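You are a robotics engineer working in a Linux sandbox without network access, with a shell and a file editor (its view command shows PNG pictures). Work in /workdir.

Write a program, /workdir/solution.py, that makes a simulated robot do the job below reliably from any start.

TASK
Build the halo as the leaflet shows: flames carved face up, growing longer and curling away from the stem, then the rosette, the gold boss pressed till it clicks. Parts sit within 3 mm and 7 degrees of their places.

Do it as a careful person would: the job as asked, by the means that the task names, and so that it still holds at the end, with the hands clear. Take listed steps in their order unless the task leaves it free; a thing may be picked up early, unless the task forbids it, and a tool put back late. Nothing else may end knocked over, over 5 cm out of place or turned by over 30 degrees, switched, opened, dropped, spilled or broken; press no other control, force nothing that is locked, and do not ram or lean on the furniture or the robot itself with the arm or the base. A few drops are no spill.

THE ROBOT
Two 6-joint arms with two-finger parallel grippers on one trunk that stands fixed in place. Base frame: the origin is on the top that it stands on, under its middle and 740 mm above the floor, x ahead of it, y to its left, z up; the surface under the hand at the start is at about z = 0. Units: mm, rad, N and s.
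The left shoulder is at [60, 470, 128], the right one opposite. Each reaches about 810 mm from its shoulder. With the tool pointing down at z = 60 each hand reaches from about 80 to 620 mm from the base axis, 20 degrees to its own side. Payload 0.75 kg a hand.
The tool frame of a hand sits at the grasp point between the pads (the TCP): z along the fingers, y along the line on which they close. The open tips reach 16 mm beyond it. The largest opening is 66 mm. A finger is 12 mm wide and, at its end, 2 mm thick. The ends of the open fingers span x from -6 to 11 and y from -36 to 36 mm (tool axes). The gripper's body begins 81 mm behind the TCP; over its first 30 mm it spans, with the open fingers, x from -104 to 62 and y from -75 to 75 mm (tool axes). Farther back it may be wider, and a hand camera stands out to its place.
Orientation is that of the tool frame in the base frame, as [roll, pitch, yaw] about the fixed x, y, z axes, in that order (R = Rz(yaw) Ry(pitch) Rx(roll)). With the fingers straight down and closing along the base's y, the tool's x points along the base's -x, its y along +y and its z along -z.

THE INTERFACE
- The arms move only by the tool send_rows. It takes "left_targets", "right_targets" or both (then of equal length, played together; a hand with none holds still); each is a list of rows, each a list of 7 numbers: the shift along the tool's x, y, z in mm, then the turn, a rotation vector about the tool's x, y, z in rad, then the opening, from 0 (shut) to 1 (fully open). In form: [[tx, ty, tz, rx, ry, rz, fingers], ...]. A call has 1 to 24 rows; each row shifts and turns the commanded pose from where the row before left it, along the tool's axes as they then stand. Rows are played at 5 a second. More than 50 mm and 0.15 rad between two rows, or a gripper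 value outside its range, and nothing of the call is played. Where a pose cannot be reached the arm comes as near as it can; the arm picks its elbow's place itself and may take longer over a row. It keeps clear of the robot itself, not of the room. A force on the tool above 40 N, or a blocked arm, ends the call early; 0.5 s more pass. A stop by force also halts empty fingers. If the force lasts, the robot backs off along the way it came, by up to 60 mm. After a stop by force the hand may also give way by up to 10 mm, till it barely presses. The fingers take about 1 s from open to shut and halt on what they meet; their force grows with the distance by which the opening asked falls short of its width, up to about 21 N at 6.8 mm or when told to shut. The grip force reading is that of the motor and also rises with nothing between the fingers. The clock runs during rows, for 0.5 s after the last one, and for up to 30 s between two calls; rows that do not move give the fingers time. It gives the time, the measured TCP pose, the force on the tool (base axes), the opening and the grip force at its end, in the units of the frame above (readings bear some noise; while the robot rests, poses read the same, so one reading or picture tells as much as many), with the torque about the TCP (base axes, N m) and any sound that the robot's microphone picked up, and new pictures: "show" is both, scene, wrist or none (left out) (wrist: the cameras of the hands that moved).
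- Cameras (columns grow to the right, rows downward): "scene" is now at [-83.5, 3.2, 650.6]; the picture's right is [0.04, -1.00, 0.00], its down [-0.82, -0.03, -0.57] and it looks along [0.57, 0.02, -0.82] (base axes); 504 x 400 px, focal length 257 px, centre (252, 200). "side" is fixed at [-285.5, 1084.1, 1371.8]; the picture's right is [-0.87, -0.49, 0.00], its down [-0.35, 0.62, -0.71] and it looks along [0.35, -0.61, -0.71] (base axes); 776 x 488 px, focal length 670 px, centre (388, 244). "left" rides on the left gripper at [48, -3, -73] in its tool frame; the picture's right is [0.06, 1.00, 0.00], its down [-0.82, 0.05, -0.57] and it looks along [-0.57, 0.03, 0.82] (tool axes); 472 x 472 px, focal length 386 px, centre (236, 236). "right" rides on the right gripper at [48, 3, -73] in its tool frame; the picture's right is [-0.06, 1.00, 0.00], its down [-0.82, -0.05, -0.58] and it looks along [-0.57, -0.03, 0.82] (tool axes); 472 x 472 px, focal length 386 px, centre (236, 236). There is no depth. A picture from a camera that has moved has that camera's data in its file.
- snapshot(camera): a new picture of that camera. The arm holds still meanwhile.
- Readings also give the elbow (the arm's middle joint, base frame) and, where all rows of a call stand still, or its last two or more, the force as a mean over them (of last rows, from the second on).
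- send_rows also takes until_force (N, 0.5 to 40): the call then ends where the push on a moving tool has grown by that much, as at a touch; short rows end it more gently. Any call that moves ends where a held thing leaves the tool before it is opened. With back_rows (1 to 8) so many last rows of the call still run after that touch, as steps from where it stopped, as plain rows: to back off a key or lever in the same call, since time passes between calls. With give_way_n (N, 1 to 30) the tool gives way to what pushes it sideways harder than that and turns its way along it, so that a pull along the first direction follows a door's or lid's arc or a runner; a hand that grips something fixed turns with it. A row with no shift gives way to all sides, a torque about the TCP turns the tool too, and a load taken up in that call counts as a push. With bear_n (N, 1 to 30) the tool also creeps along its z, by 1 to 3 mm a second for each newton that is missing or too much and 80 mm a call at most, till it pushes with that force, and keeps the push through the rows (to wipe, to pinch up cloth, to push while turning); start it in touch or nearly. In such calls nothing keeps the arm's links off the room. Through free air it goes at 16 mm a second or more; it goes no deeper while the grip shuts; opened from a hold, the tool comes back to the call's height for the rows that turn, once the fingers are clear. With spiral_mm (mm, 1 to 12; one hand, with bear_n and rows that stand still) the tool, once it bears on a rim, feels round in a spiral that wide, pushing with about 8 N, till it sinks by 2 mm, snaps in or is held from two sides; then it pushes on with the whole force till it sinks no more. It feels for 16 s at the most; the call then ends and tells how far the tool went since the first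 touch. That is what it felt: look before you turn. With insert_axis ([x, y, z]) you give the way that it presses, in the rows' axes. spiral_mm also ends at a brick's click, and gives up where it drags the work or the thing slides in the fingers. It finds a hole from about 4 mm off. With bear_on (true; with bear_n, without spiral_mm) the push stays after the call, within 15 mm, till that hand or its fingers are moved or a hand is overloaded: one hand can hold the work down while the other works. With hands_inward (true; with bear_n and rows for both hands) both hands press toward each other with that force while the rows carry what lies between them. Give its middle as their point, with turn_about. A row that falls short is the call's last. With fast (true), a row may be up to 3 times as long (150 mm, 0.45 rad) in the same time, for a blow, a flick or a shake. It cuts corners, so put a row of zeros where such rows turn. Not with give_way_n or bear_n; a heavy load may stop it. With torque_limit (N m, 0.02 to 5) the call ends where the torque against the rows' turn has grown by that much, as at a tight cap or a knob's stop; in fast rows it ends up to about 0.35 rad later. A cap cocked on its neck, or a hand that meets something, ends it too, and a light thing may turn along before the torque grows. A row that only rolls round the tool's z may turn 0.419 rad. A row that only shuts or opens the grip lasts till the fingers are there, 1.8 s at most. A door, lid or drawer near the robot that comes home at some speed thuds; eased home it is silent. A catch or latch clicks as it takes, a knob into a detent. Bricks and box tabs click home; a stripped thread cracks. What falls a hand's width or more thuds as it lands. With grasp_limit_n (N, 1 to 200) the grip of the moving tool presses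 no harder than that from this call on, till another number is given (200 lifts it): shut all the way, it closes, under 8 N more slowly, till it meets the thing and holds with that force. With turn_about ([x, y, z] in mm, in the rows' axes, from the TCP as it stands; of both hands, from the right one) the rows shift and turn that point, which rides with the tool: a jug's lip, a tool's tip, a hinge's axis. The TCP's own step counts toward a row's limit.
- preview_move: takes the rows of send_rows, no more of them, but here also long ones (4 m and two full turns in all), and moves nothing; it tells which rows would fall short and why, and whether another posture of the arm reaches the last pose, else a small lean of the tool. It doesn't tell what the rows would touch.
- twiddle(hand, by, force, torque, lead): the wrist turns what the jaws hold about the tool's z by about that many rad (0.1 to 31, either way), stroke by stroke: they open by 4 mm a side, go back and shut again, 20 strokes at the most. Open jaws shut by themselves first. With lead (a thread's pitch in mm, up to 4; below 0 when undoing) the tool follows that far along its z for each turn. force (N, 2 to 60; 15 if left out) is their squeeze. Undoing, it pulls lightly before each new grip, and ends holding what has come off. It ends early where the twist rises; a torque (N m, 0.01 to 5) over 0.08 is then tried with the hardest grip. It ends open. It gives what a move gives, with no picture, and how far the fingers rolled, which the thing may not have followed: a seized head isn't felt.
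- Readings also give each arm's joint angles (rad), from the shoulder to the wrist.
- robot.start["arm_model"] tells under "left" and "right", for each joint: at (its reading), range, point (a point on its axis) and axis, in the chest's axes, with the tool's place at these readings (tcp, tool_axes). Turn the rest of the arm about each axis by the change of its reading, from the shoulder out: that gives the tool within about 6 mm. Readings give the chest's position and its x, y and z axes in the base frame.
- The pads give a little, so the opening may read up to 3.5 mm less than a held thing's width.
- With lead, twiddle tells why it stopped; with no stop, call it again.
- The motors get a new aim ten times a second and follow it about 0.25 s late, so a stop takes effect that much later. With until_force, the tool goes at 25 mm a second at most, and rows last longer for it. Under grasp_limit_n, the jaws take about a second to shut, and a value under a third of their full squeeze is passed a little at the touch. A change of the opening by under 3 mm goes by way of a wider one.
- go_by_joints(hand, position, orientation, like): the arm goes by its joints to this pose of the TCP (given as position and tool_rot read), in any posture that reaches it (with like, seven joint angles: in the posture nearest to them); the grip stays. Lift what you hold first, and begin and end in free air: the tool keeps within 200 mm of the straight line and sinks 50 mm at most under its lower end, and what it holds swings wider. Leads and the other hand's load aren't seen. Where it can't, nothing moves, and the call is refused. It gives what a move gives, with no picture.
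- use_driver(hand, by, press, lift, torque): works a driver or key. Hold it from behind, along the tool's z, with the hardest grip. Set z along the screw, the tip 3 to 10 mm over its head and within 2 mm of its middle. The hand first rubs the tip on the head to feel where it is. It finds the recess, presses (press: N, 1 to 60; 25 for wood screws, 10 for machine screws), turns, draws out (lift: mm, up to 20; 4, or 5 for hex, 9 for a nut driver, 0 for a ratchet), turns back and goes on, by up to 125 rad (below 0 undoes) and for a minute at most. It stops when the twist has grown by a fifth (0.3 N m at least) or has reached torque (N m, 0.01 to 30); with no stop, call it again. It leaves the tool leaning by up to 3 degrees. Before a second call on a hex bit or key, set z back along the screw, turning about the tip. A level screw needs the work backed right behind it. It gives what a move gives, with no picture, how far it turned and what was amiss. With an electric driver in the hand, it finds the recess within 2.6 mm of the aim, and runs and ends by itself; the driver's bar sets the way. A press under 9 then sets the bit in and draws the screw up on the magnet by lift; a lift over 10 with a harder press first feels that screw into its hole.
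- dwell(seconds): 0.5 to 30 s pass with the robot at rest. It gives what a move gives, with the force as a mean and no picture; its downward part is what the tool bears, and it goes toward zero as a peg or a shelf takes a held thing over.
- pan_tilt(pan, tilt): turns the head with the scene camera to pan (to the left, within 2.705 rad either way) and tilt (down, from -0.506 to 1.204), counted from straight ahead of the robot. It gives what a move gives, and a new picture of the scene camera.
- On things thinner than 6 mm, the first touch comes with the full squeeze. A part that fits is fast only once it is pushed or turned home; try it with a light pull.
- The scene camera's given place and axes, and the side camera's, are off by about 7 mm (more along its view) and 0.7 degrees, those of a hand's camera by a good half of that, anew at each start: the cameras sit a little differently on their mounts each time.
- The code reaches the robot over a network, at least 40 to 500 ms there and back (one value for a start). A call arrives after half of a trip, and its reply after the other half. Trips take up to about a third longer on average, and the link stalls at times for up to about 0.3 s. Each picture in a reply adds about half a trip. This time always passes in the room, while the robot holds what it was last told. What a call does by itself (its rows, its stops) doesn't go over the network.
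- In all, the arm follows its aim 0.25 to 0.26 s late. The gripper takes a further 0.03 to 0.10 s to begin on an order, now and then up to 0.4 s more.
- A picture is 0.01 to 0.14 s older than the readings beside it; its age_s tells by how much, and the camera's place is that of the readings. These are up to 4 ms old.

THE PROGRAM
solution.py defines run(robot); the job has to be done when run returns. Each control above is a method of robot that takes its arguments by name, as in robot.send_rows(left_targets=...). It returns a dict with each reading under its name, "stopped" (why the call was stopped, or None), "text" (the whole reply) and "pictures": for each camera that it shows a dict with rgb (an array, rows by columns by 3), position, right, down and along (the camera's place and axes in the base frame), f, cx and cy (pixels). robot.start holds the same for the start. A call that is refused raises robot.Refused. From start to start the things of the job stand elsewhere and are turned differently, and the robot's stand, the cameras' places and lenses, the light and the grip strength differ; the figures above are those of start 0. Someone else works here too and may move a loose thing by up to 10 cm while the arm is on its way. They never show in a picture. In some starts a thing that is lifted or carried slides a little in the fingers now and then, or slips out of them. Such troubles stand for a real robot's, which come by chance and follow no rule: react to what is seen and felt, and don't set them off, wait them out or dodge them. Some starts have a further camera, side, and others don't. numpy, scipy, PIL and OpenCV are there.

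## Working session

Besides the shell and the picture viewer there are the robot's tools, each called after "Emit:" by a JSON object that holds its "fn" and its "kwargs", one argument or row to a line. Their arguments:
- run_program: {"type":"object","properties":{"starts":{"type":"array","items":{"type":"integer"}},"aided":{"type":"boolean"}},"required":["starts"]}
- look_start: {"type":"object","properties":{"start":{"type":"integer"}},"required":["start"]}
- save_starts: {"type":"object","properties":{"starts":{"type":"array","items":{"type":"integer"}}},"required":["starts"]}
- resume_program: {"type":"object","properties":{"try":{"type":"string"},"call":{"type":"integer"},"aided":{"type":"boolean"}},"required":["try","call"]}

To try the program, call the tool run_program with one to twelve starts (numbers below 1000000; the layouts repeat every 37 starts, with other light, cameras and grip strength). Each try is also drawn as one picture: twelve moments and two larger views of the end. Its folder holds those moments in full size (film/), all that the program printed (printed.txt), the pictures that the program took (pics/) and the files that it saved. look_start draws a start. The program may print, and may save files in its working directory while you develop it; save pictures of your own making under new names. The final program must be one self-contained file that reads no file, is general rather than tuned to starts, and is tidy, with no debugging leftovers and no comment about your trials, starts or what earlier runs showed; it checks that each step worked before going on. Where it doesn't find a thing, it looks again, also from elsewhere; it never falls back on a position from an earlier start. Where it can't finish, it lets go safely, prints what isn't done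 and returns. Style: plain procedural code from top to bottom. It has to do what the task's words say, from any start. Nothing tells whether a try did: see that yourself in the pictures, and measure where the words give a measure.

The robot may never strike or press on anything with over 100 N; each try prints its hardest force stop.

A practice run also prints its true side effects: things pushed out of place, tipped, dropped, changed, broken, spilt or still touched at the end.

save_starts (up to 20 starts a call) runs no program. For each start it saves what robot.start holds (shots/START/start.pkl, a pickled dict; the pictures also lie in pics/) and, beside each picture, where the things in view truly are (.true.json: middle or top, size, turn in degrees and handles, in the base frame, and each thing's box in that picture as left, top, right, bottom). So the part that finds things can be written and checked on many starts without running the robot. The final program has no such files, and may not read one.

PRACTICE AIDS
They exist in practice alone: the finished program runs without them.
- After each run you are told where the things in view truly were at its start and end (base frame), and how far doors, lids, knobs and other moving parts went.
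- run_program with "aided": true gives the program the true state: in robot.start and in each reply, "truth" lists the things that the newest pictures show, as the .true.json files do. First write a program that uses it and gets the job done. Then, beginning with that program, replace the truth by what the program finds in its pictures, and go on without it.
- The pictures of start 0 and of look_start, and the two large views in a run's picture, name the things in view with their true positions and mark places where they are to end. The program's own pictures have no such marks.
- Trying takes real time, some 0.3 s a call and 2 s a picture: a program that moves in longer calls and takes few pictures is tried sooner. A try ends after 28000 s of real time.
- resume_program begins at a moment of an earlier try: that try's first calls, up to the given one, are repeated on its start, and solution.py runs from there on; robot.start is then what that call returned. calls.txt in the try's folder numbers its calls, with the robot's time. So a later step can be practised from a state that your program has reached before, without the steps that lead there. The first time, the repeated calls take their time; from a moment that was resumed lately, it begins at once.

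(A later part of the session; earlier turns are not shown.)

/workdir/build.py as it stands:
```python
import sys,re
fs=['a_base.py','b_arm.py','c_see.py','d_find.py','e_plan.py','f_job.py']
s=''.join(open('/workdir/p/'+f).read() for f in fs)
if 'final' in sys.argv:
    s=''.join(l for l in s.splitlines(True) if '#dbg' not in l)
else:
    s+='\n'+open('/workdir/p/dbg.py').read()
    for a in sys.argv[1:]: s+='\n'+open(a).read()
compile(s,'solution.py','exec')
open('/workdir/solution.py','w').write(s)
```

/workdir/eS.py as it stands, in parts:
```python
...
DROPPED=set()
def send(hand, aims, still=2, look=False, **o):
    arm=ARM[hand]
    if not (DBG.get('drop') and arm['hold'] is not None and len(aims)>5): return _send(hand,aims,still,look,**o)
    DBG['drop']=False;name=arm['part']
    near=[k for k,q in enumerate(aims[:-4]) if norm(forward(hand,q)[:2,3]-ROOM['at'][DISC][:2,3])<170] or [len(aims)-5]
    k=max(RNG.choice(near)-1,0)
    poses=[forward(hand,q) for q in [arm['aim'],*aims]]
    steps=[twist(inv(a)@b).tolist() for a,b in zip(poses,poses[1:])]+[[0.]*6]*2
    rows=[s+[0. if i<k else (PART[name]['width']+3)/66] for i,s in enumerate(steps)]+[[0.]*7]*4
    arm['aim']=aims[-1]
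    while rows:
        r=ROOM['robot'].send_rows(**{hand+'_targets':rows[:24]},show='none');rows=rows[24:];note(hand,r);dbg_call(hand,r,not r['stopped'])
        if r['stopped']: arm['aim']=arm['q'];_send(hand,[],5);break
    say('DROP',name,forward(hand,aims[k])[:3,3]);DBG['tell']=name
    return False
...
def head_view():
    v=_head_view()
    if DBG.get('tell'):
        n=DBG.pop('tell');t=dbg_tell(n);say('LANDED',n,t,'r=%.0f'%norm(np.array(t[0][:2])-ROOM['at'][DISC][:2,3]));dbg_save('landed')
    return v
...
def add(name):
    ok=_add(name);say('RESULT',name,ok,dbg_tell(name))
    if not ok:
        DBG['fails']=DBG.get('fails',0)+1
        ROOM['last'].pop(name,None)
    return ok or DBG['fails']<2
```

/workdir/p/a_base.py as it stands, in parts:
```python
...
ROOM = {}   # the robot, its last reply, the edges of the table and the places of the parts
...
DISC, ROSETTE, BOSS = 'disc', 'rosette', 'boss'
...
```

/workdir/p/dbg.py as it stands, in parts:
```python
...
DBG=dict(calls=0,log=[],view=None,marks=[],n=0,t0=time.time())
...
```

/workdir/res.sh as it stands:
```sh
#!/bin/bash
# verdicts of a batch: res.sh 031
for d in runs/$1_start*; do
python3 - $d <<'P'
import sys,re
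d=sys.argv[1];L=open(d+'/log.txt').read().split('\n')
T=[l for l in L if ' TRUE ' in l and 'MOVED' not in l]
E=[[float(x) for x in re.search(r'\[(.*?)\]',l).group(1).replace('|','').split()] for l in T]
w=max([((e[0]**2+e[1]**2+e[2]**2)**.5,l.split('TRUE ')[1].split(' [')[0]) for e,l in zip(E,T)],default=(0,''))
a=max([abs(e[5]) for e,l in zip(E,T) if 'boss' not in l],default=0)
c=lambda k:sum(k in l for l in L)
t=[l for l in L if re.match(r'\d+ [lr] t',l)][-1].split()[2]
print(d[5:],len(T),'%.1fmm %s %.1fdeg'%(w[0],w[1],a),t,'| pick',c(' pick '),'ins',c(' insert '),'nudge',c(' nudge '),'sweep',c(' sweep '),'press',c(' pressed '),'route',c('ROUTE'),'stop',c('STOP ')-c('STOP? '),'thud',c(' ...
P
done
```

Emit:
{"fn": "run_program", "kwargs": {
  "starts": [23,37,101,102,103,104,105,106],
  "aided": true
}}

```text
start 23: the program ran to its end; ended at 1350 s after 387 calls; force stops 0; side effects: none; picture: runs/036_start23/film.png
truly, at the start (base frame, mm): halo disc middle [390.0, -55.0, 19.0], turned 9.0 degrees; crown flame middle [174.0, -81.0, 8.0], turned -158.0 degrees; left long flame middle [184.0, 96.0, 8.0], turned 0.0 degrees; right long flame middle [184.0, -3.0, 8.0], turned -4.0 degrees; left medium flame middle [295.0, 170.0, 8.0], turned -1.0 degrees; right medium flame middle [288.0, 88.0, 8.0], turned 13.0 degrees; left short flame middle [328.0, -350.0, 8.0], turned -119.0 degrees; right short flame middle [433.0, 277.0, 8.0], turned -49.0 degrees; left tiny flame middle [372.0, 383.0, 8.0], turned -91.0 degrees; right tiny flame middle [270.0, -159.0, 8.0], turned 98.0 degrees; lotus rosette middle [517.0, -371.0, 7.0], turned -33.0 degrees; gold boss middle [164.0, 263.0, 9.0], turned -78.0 degrees; halo leaflet middle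 [619.0, -10.0, 133.0], turned -90.0 degrees
truly, at the end (base frame, mm): halo disc middle [220.0, -25.0, 19.0], turned 36.0 degrees; crown flame middle [146.0, 76.0, 8.0], turned 126.0 degrees; left long flame middle [118.0, 28.0, 8.0], turned 161.0 degrees; right long flame middle [200.0, 88.0, 8.0], turned 91.0 degrees; left medium flame middle [122.0, -28.0, 8.0], turned -163.0 degrees; right medium flame middle [253.0, 67.0, 8.0], turned 55.0 degrees; left short flame middle [156.0, -68.0, 8.0], turned -126.0 degrees; right short flame middle [280.0, 22.0, 8.0], turned 19.0 degrees; left tiny flame middle [203.0, -78.0, 8.0], turned -90.0 degrees; right tiny flame middle [276.0, -26.0, 8.0], turned -18.0 degrees; lotus rosette middle [204.0, -4.0, 23.0], turned 38.0 degrees; gold boss middle [204.0, -4.0, 38.0], turned -115.0 degrees; bud finial middle [240.0, 450.0, 21.0], turned -90.0 degrees; lantern roof middle [365.0, 545.0, 32.0], turned -90.0 degrees; battery candle middle [240.0, 650.0, 31.0], turned -90.0 degrees; lantern base middle [335.0, 790.0, 20.0], turned -90.0 degrees
The halo is built and the boss has clicked.

start 37: the program ran to its end; ended at 1339 s after 400 calls; force stops 0; side effects: none; picture: runs/036_start37/film.png
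truly, at the start (base frame, mm): halo disc middle [376.0, -36.0, 19.0], turned -89.0 degrees; crown flame middle [186.0, -173.0, 8.0], turned -125.0 degrees; left long flame middle [385.0, 131.0, 8.0], turned 155.0 degrees; right long flame middle [543.0, -360.0, 8.0], turned -121.0 degrees; left medium flame middle [147.0, 108.0, 8.0], turned 78.0 degrees; right medium flame middle [210.0, 351.0, 8.0], turned -70.0 degrees; left short flame middle [346.0, -247.0, 8.0], turned 21.0 degrees; right short flame middle [413.0, 258.0, 8.0], turned 99.0 degrees; left tiny flame middle [228.0, 92.0, 8.0], turned -72.0 degrees; right tiny flame middle [357.0, -359.0, 8.0], turned 19.0 degrees; lotus rosette middle [232.0, -43.0, 7.0], turned 48.0 degrees; gold boss middle [439.0, 322.0, 9.0], turned -112.0 degrees; halo leaflet middle [616.0, 0.0, 133.0], turned -91.0 degrees
truly, at the end (base frame, mm): halo disc middle [167.0, -22.0, 19.0], turned -70.0 degrees; crown flame middle [284.0, 20.0, 8.0], turned 19.0 degrees; left long flame middle [246.0, 61.0, 8.0], turned 55.0 degrees; right long flame middle [281.0, -35.0, 8.0], turned -17.0 degrees; left medium flame middle [191.0, 73.0, 8.0], turned 92.0 degrees; right medium flame middle [246.0, -80.0, 8.0], turned -52.0 degrees; left short flame middle [143.0, 51.0, 8.0], turned 128.0 degrees; right short flame middle [195.0, -93.0, 8.0], turned -87.0 degrees; left tiny flame middle [120.0, 9.0, 8.0], turned 164.0 degrees; right tiny flame middle [151.0, -76.0, 8.0], turned -123.0 degrees; lotus rosette middle [191.0, -13.0, 23.0], turned 154.0 degrees; gold boss middle [191.0, -13.0, 38.0], turned -152.0 degrees; bud finial middle [240.0, 450.0, 21.0], turned -90.0 degrees; lantern roof middle [365.0, 545.0, 32.0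], turned -90.0 degrees; battery candle middle [240.0, 650.0, 31.0], turned -90.0 degrees; lantern base middle [335.0, 790.0, 20.0], turned -90.0 degrees
The halo is built and the boss has clicked.

start 101: the program ran to its end; ended at 1391 s after 374 calls; force stops 0; side effects: none; picture: runs/036_start101/film.png
truly, at the start (base frame, mm): halo disc middle [323.0, -23.0, 19.0], turned 80.0 degrees; crown flame middle [425.0, -365.0, 8.0], turned 38.0 degrees; left long flame middle [353.0, 125.0, 8.0], turned 164.0 degrees; right long flame middle [314.0, -228.0, 8.0], turned -72.0 degrees; left medium flame middle [194.0, 253.0, 8.0], turned 171.0 degrees; right medium flame middle [183.0, 129.0, 8.0], turned 56.0 degrees; left short flame middle [276.0, -465.0, 8.0], turned 157.0 degrees; right short flame middle [325.0, 248.0, 8.0], turned -104.0 degrees; left tiny flame middle [39.0, 293.0, 8.0], turned 91.0 degrees; right tiny flame middle [99.0, 7.0, 8.0], turned 144.0 degrees; lotus rosette middle [139.0, -196.0, 7.0], turned -95.0 degrees; gold boss middle [189.0, 351.0, 9.0], turned -10.0 degrees; lantern roof middle [315.0, 545.0, 32.0], turned -90.0 degrees; bud finial middle [190.0, 450.0, 21.0], turned -90.0 degrees; battery candle middle [190.0, 650.0, 31.0], turned -90.0 degrees; lantern leaflet middle [568.0, 790.0, 133.0], turned -90.0 degrees
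truly, at the end (base frame, mm): halo disc middle [204.0, -11.0, 19.0], turned -72.0 degrees; crown flame middle [322.0, 29.0, 8.0], turned 19.0 degrees; left long flame middle [285.0, 70.0, 8.0], turned 55.0 degrees; right long flame middle [317.0, -26.0, 8.0], turned -17.0 degrees; left medium flame middle [230.0, 84.0, 8.0], turned 91.0 degrees; right medium flame middle [281.0, -70.0, 8.0], turned -54.0 degrees; left short flame middle [182.0, 63.0, 8.0], turned 126.0 degrees; right short flame middle [230.0, -82.0, 8.0], turned -90.0 degrees; left tiny flame middle [158.0, 22.0, 8.0], turned 161.0 degrees; right tiny flame middle [186.0, -63.0, 8.0], turned -126.0 degrees; lotus rosette middle [229.0, -2.0, 23.0], turned -71.0 degrees; gold boss middle [229.0, -2.0, 38.0], turned -23.0 degrees; lantern roof middle [315.0, 545.0, 32.0], turned -90.0 degrees; bud finial middle [190.0, 450.0, 21.0], turned -90.0 degrees; battery candle middle [190.0, 650.0, 31.0], turned -90.0 degrees; lantern base middle [285.0, 790.0, 20.0], turned -90.0 degrees
The halo is built and the boss has clicked.

start 102: the program ran to its end; ended at 1503 s after 432 calls; force stops 0; side effects: none; picture: runs/036_start102/film.png
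truly, at the start (base frame, mm): halo disc middle [295.0, 1.0, 19.0], turned -96.0 degrees; crown flame middle [279.0, -342.0, 8.0], turned 96.0 degrees; left long flame middle [242.0, 168.0, 8.0], turned -42.0 degrees; right long flame middle [457.0, -348.0, 8.0], turned -163.0 degrees; left medium flame middle [425.0, 255.0, 8.0], turned -105.0 degrees; right medium flame middle [161.0, 341.0, 8.0], turned 50.0 degrees; left short flame middle [298.0, -160.0, 8.0], turned -166.0 degrees; right short flame middle [334.0, 129.0, 8.0], turned 174.0 degrees; left tiny flame middle [450.0, 152.0, 8.0], turned 10.0 degrees; right tiny flame middle [436.0, -139.0, 8.0], turned -98.0 degrees; lotus rosette middle [207.0, -178.0, 7.0], turned -52.0 degrees; gold boss middle [456.0, 13.0, 9.0], turned 177.0 degrees; halo leaflet middle [601.0, -3.0, 133.0], turned -90.0 degrees
truly, at the end (base frame, mm): halo disc middle [193.0, -28.0, 19.0], turned -3.0 degrees; crown flame middle [198.0, 96.0, 8.0], turned 89.0 degrees; left long flame middle [146.0, 76.0, 8.0], turned 124.0 degrees; right long flame middle [248.0, 72.0, 8.0], turned 52.0 degrees; left medium flame middle [114.0, 29.0, 8.0], turned 160.0 degrees; right medium flame middle [276.0, 23.0, 8.0], turned 16.0 degrees; left short flame middle [116.0, -23.0, 8.0], turned -164.0 degrees; right short flame middle [270.0, -29.0, 8.0], turned -20.0 degrees; left tiny flame middle [147.0, -60.0, 8.0], turned -128.0 degrees; right tiny flame middle [236.0, -64.0, 8.0], turned -56.0 degrees; lotus rosette middle [194.0, -2.0, 23.0], turned -46.0 degrees; gold boss middle [194.0, -2.0, 38.0], turned 109.0 degrees; bud finial middle [240.0, 450.0, 21.0], turned -90.0 degrees; lantern roof middle [365.0, 545.0, 32.0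], turned -90.0 degrees; battery candle middle [240.0, 650.0, 31.0], turned -90.0 degrees; lantern base middle [335.0, 790.0, 20.0], turned -90.0 degrees
The halo is built and the boss has clicked.

start 103: the program ran to its end; ended at 1235 s after 357 calls; force stops 0; side effects: none; picture: runs/036_start103/film.png
truly, at the start (base frame, mm): halo disc middle [299.0, -54.0, 19.0], turned 94.0 degrees; crown flame middle [417.0, -284.0, 8.0], turned 82.0 degrees; left long flame middle [222.0, 146.0, 8.0], turned 138.0 degrees; right long flame middle [84.0, -81.0, 8.0], turned 109.0 degrees; left medium flame middle [480.0, 289.0, 8.0], turned 81.0 degrees; right medium flame middle [400.0, 387.0, 8.0], turned 93.0 degrees; left short flame middle [285.0, -226.0, 8.0], turned 152.0 degrees; right short flame middle [122.0, 144.0, 8.0], turned 64.0 degrees; left tiny flame middle [346.0, 117.0, 8.0], turned 92.0 degrees; right tiny flame middle [187.0, -234.0, 8.0], turned -61.0 degrees; lotus rosette middle [433.0, -179.0, 7.0], turned 62.0 degrees; gold boss middle [428.0, 61.0, 9.0], turned -179.0 degrees; halo leaflet middle [589.0, -44.0, 133.0], turned -88.0 degrees
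truly, at the end (base frame, mm): halo disc middle [224.0, -14.0, 19.0], turned 72.0 degrees; crown flame middle [105.0, 24.0, 8.0], turned 162.0 degrees; left long flame middle [111.0, -31.0, 8.0], turned -161.0 degrees; right long flame middle [142.0, 66.0, 8.0], turned 127.0 degrees; left medium flame middle [147.0, -74.0, 8.0], turned -126.0 degrees; right medium flame middle [196.0, 80.0, 8.0], turned 91.0 degrees; left short flame middle [198.0, -86.0, 8.0], turned -90.0 degrees; right short flame middle [245.0, 60.0, 8.0], turned 55.0 degrees; left tiny flame middle [242.0, -67.0, 8.0], turned -53.0 degrees; right tiny flame middle [270.0, 19.0, 8.0], turned 18.0 degrees; lotus rosette middle [199.0, -6.0, 23.0], turned 117.0 degrees; gold boss middle [199.0, -6.0, 38.0], turned 153.0 degrees; bud finial middle [240.0, 450.0, 21.0], turned -90.0 degrees; lantern roof middle [365.0, 545.0, 32.0], turned -90.0 degrees; battery candle middle [240.0, 650.0, 31.0], turned -90.0 degrees; lantern base middle [335.0, 790.0, 20.0], turned -90.0 degrees
The halo is built and the boss has clicked.

start 104: the program ran to its end; ended at 1410 s after 421 calls; force stops 0; side effects: none; picture: runs/036_start104/film.png
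truly, at the start (base frame, mm): halo disc middle [221.0, -49.0, 19.0], turned -77.0 degrees; crown flame middle [346.0, -435.0, 8.0], turned -28.0 degrees; left long flame middle [276.0, 296.0, 8.0], turned -107.0 degrees; right long flame middle [333.0, -258.0, 8.0], turned -68.0 degrees; left medium flame middle [233.0, 81.0, 8.0], turned 179.0 degrees; right medium flame middle [355.0, 149.0, 8.0], turned 32.0 degrees; left short flame middle [208.0, -196.0, 8.0], turned -95.0 degrees; right short flame middle [58.0, 197.0, 8.0], turned -42.0 degrees; left tiny flame middle [433.0, 14.0, 8.0], turned 30.0 degrees; right tiny flame middle [394.0, -137.0, 8.0], turned -125.0 degrees; lotus rosette middle [428.0, -294.0, 7.0], turned 90.0 degrees; gold boss middle [183.0, 138.0, 9.0], turned -7.0 degrees; halo leaflet middle [619.0, -7.0, 133.0], turned -89.0 degrees
truly, at the end (base frame, mm): halo disc middle [178.0, 0.0, 19.0], turned -74.0 degrees; crown flame middle [297.0, 35.0, 8.0], turned 17.0 degrees; left long flame middle [262.0, 78.0, 8.0], turned 53.0 degrees; right long flame middle [291.0, -20.0, 8.0], turned -19.0 degrees; left medium flame middle [208.0, 93.0, 8.0], turned 89.0 degrees; right medium flame middle [253.0, -62.0, 8.0], turned -56.0 degrees; left short flame middle [159.0, 75.0, 8.0], turned 124.0 degrees; right short flame middle [202.0, -73.0, 8.0], turned -92.0 degrees; left tiny flame middle [133.0, 34.0, 8.0], turned 160.0 degrees; right tiny flame middle [158.0, -52.0, 8.0], turned -128.0 degrees; lotus rosette middle [203.0, 8.0, 23.0], turned 151.0 degrees; gold boss middle [203.0, 7.0, 38.0], turned -19.0 degrees; bud finial middle [240.0, 450.0, 21.0], turned -90.0 degrees; lantern roof middle [365.0, 545.0, 32.0], turned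 -90.0 degrees; battery candle middle [240.0, 650.0, 31.0], turned -90.0 degrees; lantern base middle [335.0, 790.0, 20.0], turned -90.0 degrees
The halo is built and the boss has clicked.

start 105: the program ran to its end; ended at 1214 s after 360 calls; force stops 0; side effects: none; picture: runs/036_start105/film.png
truly, at the start (base frame, mm): halo disc middle [218.0, -30.0, 19.0], turned -146.0 degrees; crown flame middle [278.0, -466.0, 8.0], turned -70.0 degrees; left long flame middle [416.0, 77.0, 8.0], turned -36.0 degrees; right long flame middle [583.0, -321.0, 8.0], turned -127.0 degrees; left medium flame middle [323.0, 402.0, 8.0], turned 17.0 degrees; right medium flame middle [337.0, 203.0, 8.0], turned 159.0 degrees; left short flame middle [273.0, -333.0, 8.0], turned -149.0 degrees; right short flame middle [281.0, 125.0, 8.0], turned -167.0 degrees; left tiny flame middle [435.0, 264.0, 8.0], turned -18.0 degrees; right tiny flame middle [300.0, -239.0, 8.0], turned -7.0 degrees; lotus rosette middle [371.0, -491.0, 7.0], turned 164.0 degrees; gold boss middle [356.0, 305.0, 9.0], turned -90.0 degrees; halo leaflet middle [609.0, -34.0, 133.0], turned -92.0 degrees
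truly, at the end (base frame, mm): halo disc middle [225.0, -11.0, 19.0], turned 71.0 degrees; crown flame middle [107.0, 29.0, 8.0], turned 161.0 degrees; left long flame middle [111.0, -26.0, 8.0], turned -162.0 degrees; right long flame middle [144.0, 70.0, 8.0], turned 125.0 degrees; left medium flame middle [147.0, -70.0, 8.0], turned -126.0 degrees; right medium flame middle [199.0, 83.0, 8.0], turned 89.0 degrees; left short flame middle [198.0, -83.0, 8.0], turned -90.0 degrees; right short flame middle [247.0, 63.0, 8.0], turned 53.0 degrees; left tiny flame middle [242.0, -64.0, 8.0], turned -55.0 degrees; right tiny flame middle [271.0, 21.0, 8.0], turned 17.0 degrees; lotus rosette middle [200.0, -2.0, 23.0], turned -108.0 degrees; gold boss middle [200.0, -2.0, 38.0], turned -147.0 degrees; bud finial middle [240.0, 450.0, 21.0], turned -90.0 degrees; lantern roof middle [365.0, 545.0, 32.0], turned -90.0 degrees; battery candle middle [240.0, 650.0, 31.0], turned -90.0 degrees; lantern base middle [335.0, 790.0, 20.0], turned -90.0 degrees
The halo is built and the boss has clicked.

start 106: the program ran to its end; ended at 1425 s after 406 calls; force stops 0; side effects: none; picture: runs/036_start106/film.png
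truly, at the start (base frame, mm): halo disc middle [176.0, 41.0, 19.0], turned 162.0 degrees; crown flame middle [251.0, -396.0, 8.0], turned -47.0 degrees; left long flame middle [448.0, 248.0, 8.0], turned -139.0 degrees; right long flame middle [402.0, -196.0, 8.0], turned 3.0 degrees; left medium flame middle [439.0, -3.0, 8.0], turned -125.0 degrees; right medium flame middle [349.0, 14.0, 8.0], turned 174.0 degrees; left short flame middle [111.0, -197.0, 8.0], turned -55.0 degrees; right short flame middle [329.0, 238.0, 8.0], turned -43.0 degrees; left tiny flame middle [470.0, 380.0, 8.0], turned -85.0 degrees; right tiny flame middle [449.0, -94.0, 8.0], turned 9.0 degrees; lotus rosette middle [424.0, -380.0, 7.0], turned 52.0 degrees; gold boss middle [228.0, 342.0, 9.0], turned -54.0 degrees; halo leaflet middle [619.0, -10.0, 133.0], turned -90.0 degrees
truly, at the end (base frame, mm): halo disc middle [186.0, -9.0, 19.0], turned -38.0 degrees; crown flame middle [263.0, 88.0, 8.0], turned 52.0 degrees; left long flame middle [210.0, 103.0, 8.0], turned 88.0 degrees; right long flame middle [290.0, 40.0, 8.0], turned 16.0 degrees; left medium flame middle [157.0, 84.0, 8.0], turned 123.0 degrees; right medium flame middle [283.0, -17.0, 8.0], turned -20.0 degrees; left short flame middle [128.0, 40.0, 8.0], turned 159.0 degrees; right short flame middle [248.0, -55.0, 8.0], turned -56.0 degrees; left tiny flame middle [130.0, -8.0, 8.0], turned -165.0 degrees; right tiny flame middle [201.0, -64.0, 8.0], turned -92.0 degrees; lotus rosette middle [202.0, 11.0, 23.0], turned 96.0 degrees; gold boss middle [202.0, 11.0, 38.0], turned -98.0 degrees; bud finial middle [240.0, 450.0, 21.0], turned -90.0 degrees; lantern roof middle [365.0, 545.0, 32.0],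 turned -90.0 degrees; battery candle middle [240.0, 650.0, 31.0], turned -90.0 degrees; lantern base middle [335.0, 790.0, 20.0], turned -90.0 degrees
The halo is built and the boss has clicked.
```

```bash
cd /workdir; bash res.sh 036; grep -h "turns\|rake\|stroke" runs/036*/log.txt | grep -v "\[\]" | cut -c1-140 | head -40; grep -c "left the tool" runs/036*/log.txt
```

```text
036_start101 11 1.5mm right long flame 1.0deg t1390 | pick 14 ins 12 nudge 0 sweep 0 press 3 route 0 stop -1 thud 0 pop 0 [] The halo is built and the boss has clicked.
036_start102 11 1.5mm left medium flame 2.0deg t1503 | pick 18 ins 14 nudge 0 sweep 0 press 3 route 0 stop 0 thud 0 pop 0 [] The halo is built and the boss has clicked.
036_start103 11 0.9mm right medium flame 1.0deg t1235 | pick 12 ins 11 nudge 0 sweep 0 press 3 route 0 stop -1 thud 0 pop 0 [] The halo is built and the boss has clicked.
036_start104 11 0.9mm right medium flame 1.0deg t1410 | pick 18 ins 14 nudge 0 sweep 0 press 2 route 0 stop 0 thud 0 pop 0 [] The halo is built and the boss has clicked.
036_start105 11 1.0mm right long flame 1.0deg t1214 | pick 14 ins 12 nudge 0 sweep 0 press 3 route 0 stop -1 thud 0 pop 0 [] The halo is built and the boss has clicked.
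036_start106 11 1.2mm left short flame 1.0deg t1424 | pick 15 ins 13 nudge 0 sweep 0 press 4 route 0 stop -1 thud 0 pop 0 [] The halo is built and the boss has clicked.
036_start23 11 1.1mm left tiny flame 2.0deg t1350 | pick 17 ins 13 nudge 0 sweep 0 press 1 route 0 stop -1 thud 0 pop 0 [] The halo is built and the boss has clicked.
036_start37 11 0.9mm right short flame 1.0deg t1339 | pick 19 ins 12 nudge 0 sweep 0 press 3 route 0 stop 1 thud 0 pop 0 [] The halo is built and the boss has clicked.
   turns 520 [397, 408, 412, 409, 401, 411, 402, 412, 408]
   turns 528 [404, 405, 389, 401, 412, 394, 397, 397, 399]
   turns 643 [281, 216, 210, 249, 321, 263, 206, 203, 283]
   turns 781 [198, 111, 108, 43, 63, 63, 128, 181, 219]
   turns 427 [356, 364, 354, 364, 393, 373, 367, 370, 368]
   turns 517 [412, 410, 418, 414, 402, 401, 410, 403, 408]
   turns 686 [233, 135, 142, 81, 58, 90, 130, 110, 227]
   turns 732 [216, 154, 116, 92, 93, 104, 88, 129, 295]
   turns 480 [412, 401, 409, 402, 406, 412, 411, 402, 415]
   turns 532 [390, 414, 401, 403, 398, 398, 407, 406, 412]
   turns 693 [198, 139, 105, 65, 63, 57, 108, 141, 249]
   turns 454 [381, 367, 382, 368, 373, 369, 376, 367, 359]
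   turns 478 [405, 405, 417, 398, 399, 397, 406, 382, 390]
   turns 537 [412, 413, 385, 419, 411, 413, 404, 411, 409]
   turns 525 [395, 411, 414, 408, 408, 412, 412, 434, 411]
   turns 662 [205, 130, 155, 79, 54, 74, 124, 94, 228]
runs/036_start101/log.txt:0
runs/036_start102/log.txt:1
runs/036_start103/log.txt:0
runs/036_start104/log.txt:1
runs/036_start105/log.txt:0
runs/036_start106/log.txt:0
runs/036_start23/log.txt:0
runs/036_start37/log.txt:2
```

```bash
cd /workdir; python3 - <<'E'
s=open('eS.py').read()
s=s.replace("-ROOM['at'][DISC][:2,3])<170]","-ROOM['site'][:2,3])<125]").replace("-ROOM['at'][DISC][:2,3]));dbg_save","-ROOM['site'][:2,3]));dbg_save")
s+='''
_put=put
def put(hand,name,spot):
    if name==DISC and name not in DROPPED: DROPPED.add(name);DBG['drop']=True
    return _put(hand,name,spot)
'''
open('eS.py','w').write(s)
E
python3 build.py eS.py
```

```text
(no output)
```

Emit:
{"fn": "run_program", "kwargs": {
  "starts": [111,112,113,114],
  "aided": true
}}

```text
start 111: the program ran to its end; ended at 2516 s after 718 calls; force stops 0; side effects: none; picture: runs/037_start111/film.png
truly, at the start (base frame, mm): halo disc middle [376.0, -36.0, 19.0], turned -89.0 degrees; crown flame middle [186.0, -173.0, 8.0], turned -125.0 degrees; left long flame middle [385.0, 132.0, 8.0], turned 155.0 degrees; right long flame middle [544.0, -359.0, 8.0], turned -121.0 degrees; left medium flame middle [147.0, 108.0, 8.0], turned 78.0 degrees; right medium flame middle [210.0, 351.0, 8.0], turned -70.0 degrees; left short flame middle [346.0, -247.0, 8.0], turned 21.0 degrees; right short flame middle [413.0, 258.0, 8.0], turned 100.0 degrees; left tiny flame middle [228.0, 92.0, 8.0], turned -72.0 degrees; right tiny flame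 middle [357.0, -359.0, 8.0], turned 19.0 degrees; lotus rosette middle [232.0, -43.0, 7.0], turned 48.0 degrees; gold boss middle [439.0, 322.0, 9.0], turned -112.0 degrees; lantern roof middle [365.0, 545.0, 32.0], turned -90.0 degrees; bud finial middle [240.0, 450.0, 21.0], turned -90.0 degrees; battery candle middle [240.0, 650.0, 31.0], turned -90.0 degrees; lantern base middle [335.0, 790.0, 20.0], turned -90.0 degrees
truly, at the end (base frame, mm): halo disc middle [167.0, -15.0, 19.0], turned -74.0 degrees; crown flame middle [287.0, 19.0, 8.0], turned 15.0 degrees; left long flame middle [252.0, 62.0, 8.0], turned 52.0 degrees; right long flame middle [280.0, -36.0, 8.0], turned -20.0 degrees; left medium flame middle [197.0, 77.0, 8.0], turned 88.0 degrees; right medium flame middle [242.0, -78.0, 8.0], turned -56.0 degrees; left short flame middle [148.0, 59.0, 8.0], turned 124.0 degrees; right short flame middle [191.0, -88.0, 8.0], turned -91.0 degrees; left tiny flame middle [122.0, 18.0, 8.0], turned 160.0 degrees; right tiny flame middle [147.0, -68.0, 8.0], turned -127.0 degrees; lotus rosette middle [192.0, -8.0, 23.0], turned 151.0 degrees; gold boss middle [192.0, -8.0, 38.0], turned 37.0 degrees; bud finial middle [240.0, 450.0, 21.0], turned -90.0 degrees; lantern roof middle [365.0, 545.0, 32.0], turned -90.0 degrees; battery candle middle [240.0, 650.0, 31.0], turned -90.0 degrees; lantern base middle [335.0, 790.0, 20.0], turned -90.0 degrees
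The halo is built and the boss has clicked.

start 112: the program ran to its end; ended at 2397 s after 628 calls; force stops 0; side effects: none; picture: runs/037_start112/film.png
truly, at the start (base frame, mm): halo disc middle [319.0, -10.0, 19.0], turned -90.0 degrees; crown flame middle [157.0, -110.0, 8.0], turned 72.0 degrees; left long flame middle [455.0, 149.0, 8.0], turned 94.0 degrees; right long flame middle [351.0, -167.0, 8.0], turned 50.0 degrees; left medium flame middle [136.0, 5.0, 8.0], turned -163.0 degrees; right medium flame middle [449.0, 342.0, 8.0], turned 106.0 degrees; left short flame middle [469.0, -71.0, 8.0], turned 64.0 degrees; right short flame middle [174.0, 129.0, 8.0], turned 9.0 degrees; left tiny flame middle [329.0, 324.0, 8.0], turned 51.0 degrees; right tiny flame middle [277.0, -357.0, 8.0], turned 128.0 degrees; lotus rosette middle [206.0, -233.0, 7.0], turned -157.0 degrees; gold boss middle [375.0, 131.0, 9.0], turned 79.0 degrees; halo leaflet middle [619.0, -10.0, 133.0], turned -90.0 degrees
truly, at the end (base frame, mm): halo disc middle [222.0, -3.0, 19.0], turned 106.0 degrees; crown flame middle [102.0, -38.0, 8.0], turned -164.0 degrees; left long flame middle [137.0, -81.0, 8.0], turned -128.0 degrees; right long flame middle [109.0, 17.0, 8.0], turned 160.0 degrees; left medium flame middle [192.0, -96.0, 8.0], turned -92.0 degrees; right medium flame middle [147.0, 59.0, 8.0], turned 124.0 degrees; left short flame middle [241.0, -77.0, 8.0], turned -56.0 degrees; right short flame middle [198.0, 70.0, 8.0], turned 89.0 degrees; left tiny flame middle [266.0, -37.0, 8.0], turned -20.0 degrees; right tiny flame middle [241.0, 49.0, 8.0], turned 53.0 degrees; lotus rosette middle [196.0, -10.0, 23.0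], turned -119.0 degrees; gold boss middle [197.0, -10.0, 38.0], turned 49.0 degrees; bud finial middle [240.0, 450.0, 21.0], turned -90.0 degrees; lantern roof middle [365.0, 545.0, 32.0], turned -90.0 degrees; battery candle middle [240.0, 650.0, 31.0], turned -90.0 degrees; lantern base middle [335.0, 790.0, 20.0], turned -90.0 degrees
The halo is built and the boss has clicked.

start 113: the program ran to its end; ended at 2571 s after 727 calls; force stops 0; side effects: none; picture: runs/037_start113/film.png
truly, at the start (base frame, mm): halo disc middle [320.0, -10.0, 19.0], turned -85.0 degrees; crown flame middle [106.0, -60.0, 8.0], turned 179.0 degrees; left long flame middle [405.0, 261.0, 8.0], turned 172.0 degrees; right long flame middle [472.0, 8.0, 8.0], turned 69.0 degrees; left medium flame middle [220.0, 316.0, 8.0], turned 9.0 degrees; right medium flame middle [218.0, 228.0, 8.0], turned 138.0 degrees; left short flame middle [395.0, -211.0, 8.0], turned 66.0 degrees; right short flame middle [406.0, 125.0, 8.0], turned 106.0 degrees; left tiny flame middle [510.0, 355.0, 8.0], turned 43.0 degrees; right tiny flame middle [353.0, -134.0, 8.0], turned -78.0 degrees; lotus rosette middle [156.0, -250.0, 7.0], turned 150.0 degrees; gold boss middle [183.0, 84.0, 9.0], turned -152.0 degrees; halo leaflet middle [619.0, -10.0, 133.0], turned -90.0 degrees
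truly, at the end (base frame, mm): halo disc middle [183.0, -13.0, 19.0], turned -71.0 degrees; crown flame middle [300.0, 29.0, 8.0], turned 20.0 degrees; left long flame middle [262.0, 69.0, 8.0], turned 56.0 degrees; right long flame middle [296.0, -26.0, 8.0], turned -16.0 degrees; left medium flame middle [207.0, 82.0, 8.0], turned 92.0 degrees; right medium flame middle [261.0, -71.0, 8.0], turned -53.0 degrees; left short flame middle [159.0, 60.0, 8.0], turned 128.0 degrees; right short flame middle [210.0, -84.0, 8.0], turned -89.0 degrees; left tiny flame middle [136.0, 18.0, 8.0], turned 164.0 degrees; right tiny flame middle [166.0, -66.0, 8.0], turned -125.0 degrees; lotus rosette middle [207.0, -4.0, 23.0], turned 154.0 degrees; gold boss middle [207.0, -4.0, 38.0], turned 129.0 degrees; bud finial middle [240.0, 450.0, 21.0], turned -90.0 degrees; lantern roof middle [365.0, 545.0, 32.0], turned -90.0 degrees; battery candle middle [240.0, 650.0, 31.0], turned -90.0 degrees; lantern base middle [335.0, 790.0, 20.0], turned -90.0 degrees
The halo is built and the boss has clicked.

start 114: the program ran to its end; ended at 2128 s after 616 calls; force stops 0; side effects: none; picture: runs/037_start114/film.png
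truly, at the start (base frame, mm): halo disc middle [400.0, -36.0, 19.0], turned -179.0 degrees; crown flame middle [99.0, -288.0, 8.0], turned 94.0 degrees; left long flame middle [396.0, 157.0, 8.0], turned 86.0 degrees; right long flame middle [104.0, -66.0, 8.0], turned 33.0 degrees; left medium flame middle [326.0, 354.0, 8.0], turned 97.0 degrees; right medium flame middle [161.0, 33.0, 8.0], turned 45.0 degrees; left short flame middle [278.0, -329.0, 8.0], turned 166.0 degrees; right short flame middle [450.0, 328.0, 8.0], turned 116.0 degrees; left tiny flame middle [187.0, 286.0, 8.0], turned -35.0 degrees; right tiny flame middle [277.0, -34.0, 8.0], turned 38.0 degrees; lotus rosette middle [547.0, -307.0, 7.0], turned -155.0 degrees; gold boss middle [284.0, 174.0, 9.0], turned 169.0 degrees; halo leaflet middle [612.0, 43.0, 133.0], turned -91.0 degrees
truly, at the end (base frame, mm): halo disc middle [203.0, -10.0, 19.0], turned -32.0 degrees; crown flame middle [269.0, 96.0, 8.0], turned 59.0 degrees; left long flame middle [214.0, 104.0, 8.0], turned 94.0 degrees; right long flame middle [300.0, 51.0, 8.0], turned 23.0 degrees; left medium flame middle [163.0, 79.0, 8.0], turned 129.0 degrees; right medium flame middle [301.0, -6.0, 8.0], turned -14.0 degrees; left short flame middle [139.0, 33.0, 8.0], turned 165.0 degrees; right short flame middle [270.0, -48.0, 8.0], turned -50.0 degrees; left tiny flame middle [148.0, -15.0, 8.0], turned -158.0 degrees; right tiny flame middle [224.0, -62.0, 8.0], turned -86.0 degrees; lotus rosette middle [217.0, 13.0, 23.0], turned -122.0 degrees; gold boss middle [217.0, 12.0, 38.0], turned 167.0 degrees; bud finial middle [240.0, 450.0, 21.0], turned -90.0 degrees; lantern roof middle [365.0, 545.0, 32.0],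 turned -90.0 degrees; battery candle middle [240.0, 650.0, 31.0], turned -90.0 degrees; lantern base middle [335.0, 790.0, 20.0], turned -90.0 degrees
The halo is built and the boss has clicked.
```

```bash
cd /workdir; bash res.sh 037; for d in runs/037*; do echo $d; grep -h "LANDED\|rake\|stroke\|turn up\|nudge" $d/log.txt | sed 's/ flame//' | cut -c1-110; done
```

```text
037_start111 11 0.8mm left medium flame 1.0deg t2516 | pick 33 ins 23 nudge 8 sweep 31 press 2 route 0 stop 1 thud 0 pop 0 [] The halo is built and the boss has clicked.
037_start112 11 1.2mm right tiny flame 1.0deg t2396 | pick 30 ins 22 nudge 1 sweep 29 press 0 route 0 stop -1 thud 0 pop 0 [] The halo is built and the boss has clicked.
037_start113 11 1.6mm right long flame 1.0deg t2571 | pick 34 ins 26 nudge 2 sweep 39 press 2 route 0 stop -2 thud 1 pop 0 [] The halo is built and the boss has clicked.
037_start114 11 1.1mm right tiny flame 1.0deg t2127 | pick 31 ins 22 nudge 3 sweep 1 press 3 route 0 stop -1 thud 0 pop 0 [] The halo is built and the boss has clicked.
runs/037_start111
## 91 LANDED disc ([266.0, -12.0, 19.0], -82.0, 'tilt', 0, [0.0, 38.0]) r=67
## 145 LANDED crown ([246.0, -109.0, 8.0], 61.0, 'tilt', 0, [0.0, 16.0]) r=120
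## 182 LANDED left long ([270.0, 63.0, 12.0], 17.0, 'tilt', 24, [-13.0, 38.0]) r=98
## 184 rake [263.9  60.7  20. ]
## 184 stroke left [232.   28.9  20. ] [63.6 63.6  0. ]
## 193 nudge left long
## 193 stroke left [267.2  62.2  14. ] [ 0. 40.  0.]
## 247 LANDED right long ([436.0, -368.0, 8.0], -180.0, 'tilt', 0, [0.0, 16.0]) r=439
## 283 LANDED left medium ([144.0, 105.0, 8.0], 91.0, 'tilt', 0, [0.0, 16.0]) r=117
## 320 LANDED right medium ([276.0, 94.0, 21.0], -58.0, 'tilt', 25, [-3.0, 45.0]) r=124
## 366 LANDED left short ([283.0, -65.0, 18.0], 85.0, 'tilt', 19, [-1.0, 36.0]) r=109
## 375 rake [285.4 -69.9  20. ]
## 375 stroke right [253.6 -38.1  20. ] [ 63.6 -63.6   0. ]
## 385 nudge left short
## 385 stroke right [300.  -72.7  14. ] [-15.3 -37.    0. ]
## 438 LANDED right short ([341.0, 63.0, 20.0], 9.0, 'tilt', 90, [-2.0, 41.0]) r=159
## 443 turn up right short on edge 7 left [336.5 251.5 0.0 | 0.0 0.0 -37.2] [-1.   0.3  1.9  0.7  1.1 -0.6]
## 485 LANDED left tiny ([254.0, 91.0, 18.0], -159.0, 'tilt', 146, [-4.0, 39.0]) r=109
## 487 rake [255.1  91.   20. ]
## 487 stroke left [237.8  49.4  20. ] [34.4 83.1  0. ]
## 496 nudge left tiny face down
## 496 stroke left [257.1 102.   18. ] [15.3 37.   0. ]
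## 508 turn up left tiny face down left [325.5 223.4 0.0 | 0.0 0.0 38.6] [-1.2  0.5  2.   1.2  1.4 -2.5]
## 560 LANDED right tiny ([185.0, -81.0, 24.0], -154.0, 'tilt', 2, [14.0, 33.0]) r=81
## 610 LANDED rosette ([280.0, -155.0, 7.0], 106.0, 'tilt', 0, [0.0, 13.0]) r=176
## 645 LANDED boss ([279.0, 48.0, 9.0], -157.0, 'tilt', 0, [0.0, 17.0]) r=97
## 650 nudge boss on side
## 650 stroke left [277.2  44.3  22. ] [37.  15.3  0. ]
## 660 nudge boss
## 660 stroke left [282.9  46.   14. ] [37.  15.3  0. ]
## 668 nudge boss
## 668 stroke left [303.9  42.5  14. ] [28.3 28.3  0. ]
## 676 nudge boss
## 676 stroke left [306.3  43.2  14. ] [28.3 28.3  0. ]
## 684 nudge boss
## 684 stroke left [308.1  42.3  14. ] [28.3 28.3  0. ]
runs/037_start112
## 69 LANDED disc ([270.0, -31.0, 19.0], 25.0, 'tilt', 0, [0.0, 38.0]) r=77
## 115 LANDED crown ([252.0, -107.0, 8.0], 135.0, 'tilt', 0, [0.0, 16.0]) r=115
## 161 LANDED left long ([291.0, -36.0, 14.0], -39.0, 'tilt', 35, [-18.0, 46.0]) r=98
## 206 LANDED right long ([185.0, -13.0, 34.0], 134.0, 'tilt', 44, [10.0, 58.0]) r=15
## 214 rake [188.8 -17.7  20. ]
## 214 stroke right [220.6 -49.5  20. ] [-63.6  63.6   0. ]
## 224 rake [124.3  34.6  20. ]
## 224 stroke left [156.1   2.8  20. ] [-63.6  63.6   0. ]
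## 233 nudge right long
## 233 stroke left [102.9  50.6  14. ] [-15.3  37.    0. ]
## 286 LANDED left medium ([301.0, 147.0, 8.0], -23.0, 'tilt', 0, [0.0, 16.0]) r=184
## 319 LANDED right medium ([253.0, 96.0, 8.0], -170.0, 'tilt', 0, [0.0, 16.0]) r=115
## 361 LANDED left short ([282.0, -66.0, 8.0], -23.0, 'tilt', 0, [0.0, 16.0]) r=104
## 398 LANDED right short ([149.0, 119.0, 8.0], 47.0, 'tilt', 0, [0.0, 16.0]) r=134
## 436 LANDED left tiny ([312.0, 50.0, 14.0], 3.0, 'tilt', 44, [-13.0, 41.0]) r=127
## 482 rake [307.2  47.   20. ]
## 482 stroke left [265.6  29.8  20. ] [83.1 34.4  0. ]
## 528 LANDED right tiny ([355.0, -45.0, 8.0], 166.0, 'tilt', 0, [0.0, 16.0]) r=162
## 561 LANDED rosette ([213.0, -95.0, 22.0], -133.0, 'tilt', 2, [15.0, 29.0]) r=91
## 605 LANDED boss ([352.0, 94.0, 9.0], 73.0, 'tilt', 0, [0.0, 17.0]) r=183
runs/037_start113
## 71 LANDED disc ([319.0, -12.0, 19.0], -85.0, 'tilt', 0, [0.0, 38.0]) r=120
## 112 LANDED crown ([310.0, -95.0, 8.0], 33.0, 'tilt', 0, [0.0, 16.0]) r=144
## 149 LANDED left long ([277.0, 81.0, 8.0], 48.0, 'tilt', 0, [0.0, 16.0]) r=114
## 207 LANDED right long ([302.0, -109.0, 8.0], 19.0, 'tilt', 0, [0.0, 16.0]) r=148
## 251 LANDED left medium ([225.0, 159.0, 8.0], 77.0, 'tilt', 0, [0.0, 16.0]) r=163
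## 297 LANDED right medium ([323.0, 112.0, 8.0], -45.0, 'tilt', 0, [0.0, 16.0]) r=168
## 299 nudge right medium
## 299 stroke left [321.3 116.6  14. ] [15.3 37.   0. ]
## 333 LANDED left short ([264.0, -14.0, 24.0], 104.0, 'tilt', 2, [15.0, 33.0]) r=66
## 405 LANDED right short ([293.0, -14.0, 23.0], -6.0, 'tilt', 1, [15.0, 32.0]) r=94
## 436 rake [313.5   3.1  20. ]
## 436 stroke left [268.5   3.1  20. ] [90.  0.  0.]
## 548 LANDED left tiny ([265.0, 71.0, 23.0], -134.0, 'tilt', 0, [15.0, 31.0]) r=98
## 607 LANDED right tiny ([286.0, -94.0, 18.0], 37.0, 'tilt', 29, [-4.0, 40.0]) r=126
## 614 rake [282.9 -97.1  20. ]
## 614 stroke right [251.  -65.2  20. ] [ 63.6 -63.6   0. ]
## 623 nudge right tiny
## 623 stroke right [ 292.6 -105.8   14. ] [-15.3 -37.    0. ]
## 666 LANDED rosette ([187.0, -142.0, 7.0], 151.0, 'tilt', 0, [0.0, 13.0]) r=140
## 699 LANDED boss ([235.0, 152.0, 9.0], 142.0, 'tilt', 0, [0.0, 17.0]) r=158
runs/037_start114
## 70 LANDED disc ([334.0, -22.0, 19.0], -139.0, 'tilt', 0, [0.0, 38.0]) r=126
## 123 LANDED crown ([369.0, -107.0, 8.0], 36.0, 'tilt', 0, [0.0, 16.0]) r=193
## 156 LANDED left long ([328.0, 128.0, 8.0], 106.0, 'tilt', 179, [-1.0, 16.0]) r=175
## 173 turn up left long face down left [368.5 129.6 0.0 | 0.0 0.0 74.4] [-1.1  1.   1.1  0.9  2.  -2.4]
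## 221 LANDED right long ([113.0, -58.0, 8.0], 30.0, 'tilt', 0, [0.0, 16.0]) r=112
## 263 LANDED left medium ([187.0, 89.0, 23.0], 169.0, 'tilt', 2, [14.0, 33.0]) r=92
## 314 LANDED right medium ([337.0, 98.0, 8.0], -25.0, 'tilt', 0, [0.0, 16.0]) r=162
## 316 nudge right medium
## 316 stroke left [335.   96.8  14. ] [15.3 37.   0. ]
## 355 LANDED left short ([232.0, -87.0, 8.0], -174.0, 'tilt', 0, [0.0, 16.0]) r=90
## 357 nudge left short
## 357 stroke right [235.7 -87.7  14. ] [-15.3 -37.    0. ]
## 404 LANDED right short ([347.0, 86.0, 8.0], -34.0, 'tilt', 0, [0.0, 16.0]) r=163
## 441 LANDED left tiny ([186.0, 113.0, 16.0], -90.0, 'tilt', 28, [-5.0, 37.0]) r=115
## 443 rake [186.9 112.1  20. ]
## 443 stroke left [204.1  70.5  20. ] [-34.4  83.1   0. ]
## 452 nudge left tiny
## 452 stroke left [183.5 117.1  14. ] [ 0. 40.  0.]
## 501 LANDED right tiny ([233.0, -98.0, 8.0], -61.0, 'tilt', 0, [0.0, 16.0]) r=101
## 555 LANDED rosette ([274.0, -103.0, 7.0], -89.0, 'tilt', 0, [0.0, 13.0]) r=122
## 591 LANDED boss ([282.0, 164.0, 9.0], 171.0, 'tilt', 0, [0.0, 17.0]) r=180
```

```bash
cd /workdir; cp -r p p_old37; python3 build.py final; wc solution.py; awk 'length>120{print FILENAME": "FNR": "length}' solution.py; python3 - <<'E'
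import ast,re
s=open('/workdir/solution.py').read();t=ast.parse(s)
defs=[n.name for n in t.body if isinstance(n,ast.FunctionDef)]
names=[n.id for n in ast.walk(t) if isinstance(n,ast.Name) and isinstance(n.ctx,ast.Load)]
print('unused',[d for d in defs if d not in names])
consts=[x.id for n in t.body if isinstance(n,ast.Assign) for tt in n.targets for x in ast.walk(tt) if isinstance(x,ast.Name)]
print('unused const',[c for c in consts if c not in names])
print('dups',[d for d in set(defs) if defs.count(d)>1])
import builtins
for f in t.body:
    if isinstance(f,ast.FunctionDef):
        st={n.id for n in ast.walk(f) if isinstance(n,ast.Name) and isinstance(n.ctx,ast.Store)}|{a.arg for n in ast.walk(f) if isinstance(n,ast.arguments) for a in n.args+n.kwonlyargs+([n.kwarg] if n.kwarg else [])}
        ld={n.id for n in ast.walk(f) if isinstance(n,ast.Name) and isinstance(n.ctx,ast.Load)}
        inner={n.name for n in ast.walk(f) if isinstance(n,ast.FunctionDef)}
        un=st-ld-{'_'}
        if un: print(f.name,'unused',un)
        sh=st&set(defs)
        if sh: print(f.name,'shadows',sh)
        und=ld-st-set(defs)-set(consts)-set(dir(builtins))-inner-{'np','cv2','inv','norm','least_squares','cdist','Rotation'}
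        if und: print(f.name,'UNDEFINED',und)
E
grep -n "dbg\|say(" solution.py; python3 -m pyflakes solution.py 2>&1 | head -3
```

```text
 1866 11652 89061 solution.py
solution.py: 211: 121
solution.py: 730: 121
unused ['run']
unused const []
dups []
model_of shadows {'footprint'}
travel shadows {'over'}
find_edges shadows {'middle'}
fit shadows {'reaches'}
blobs unused {'count'}
look_at shadows {'distance'}
inspect shadows {'distance'}
plan_move shadows {'take'}
plan_tipping shadows {'take'}
run UNDEFINED {'refusal'}
python3.13: No module named pyflakes
```

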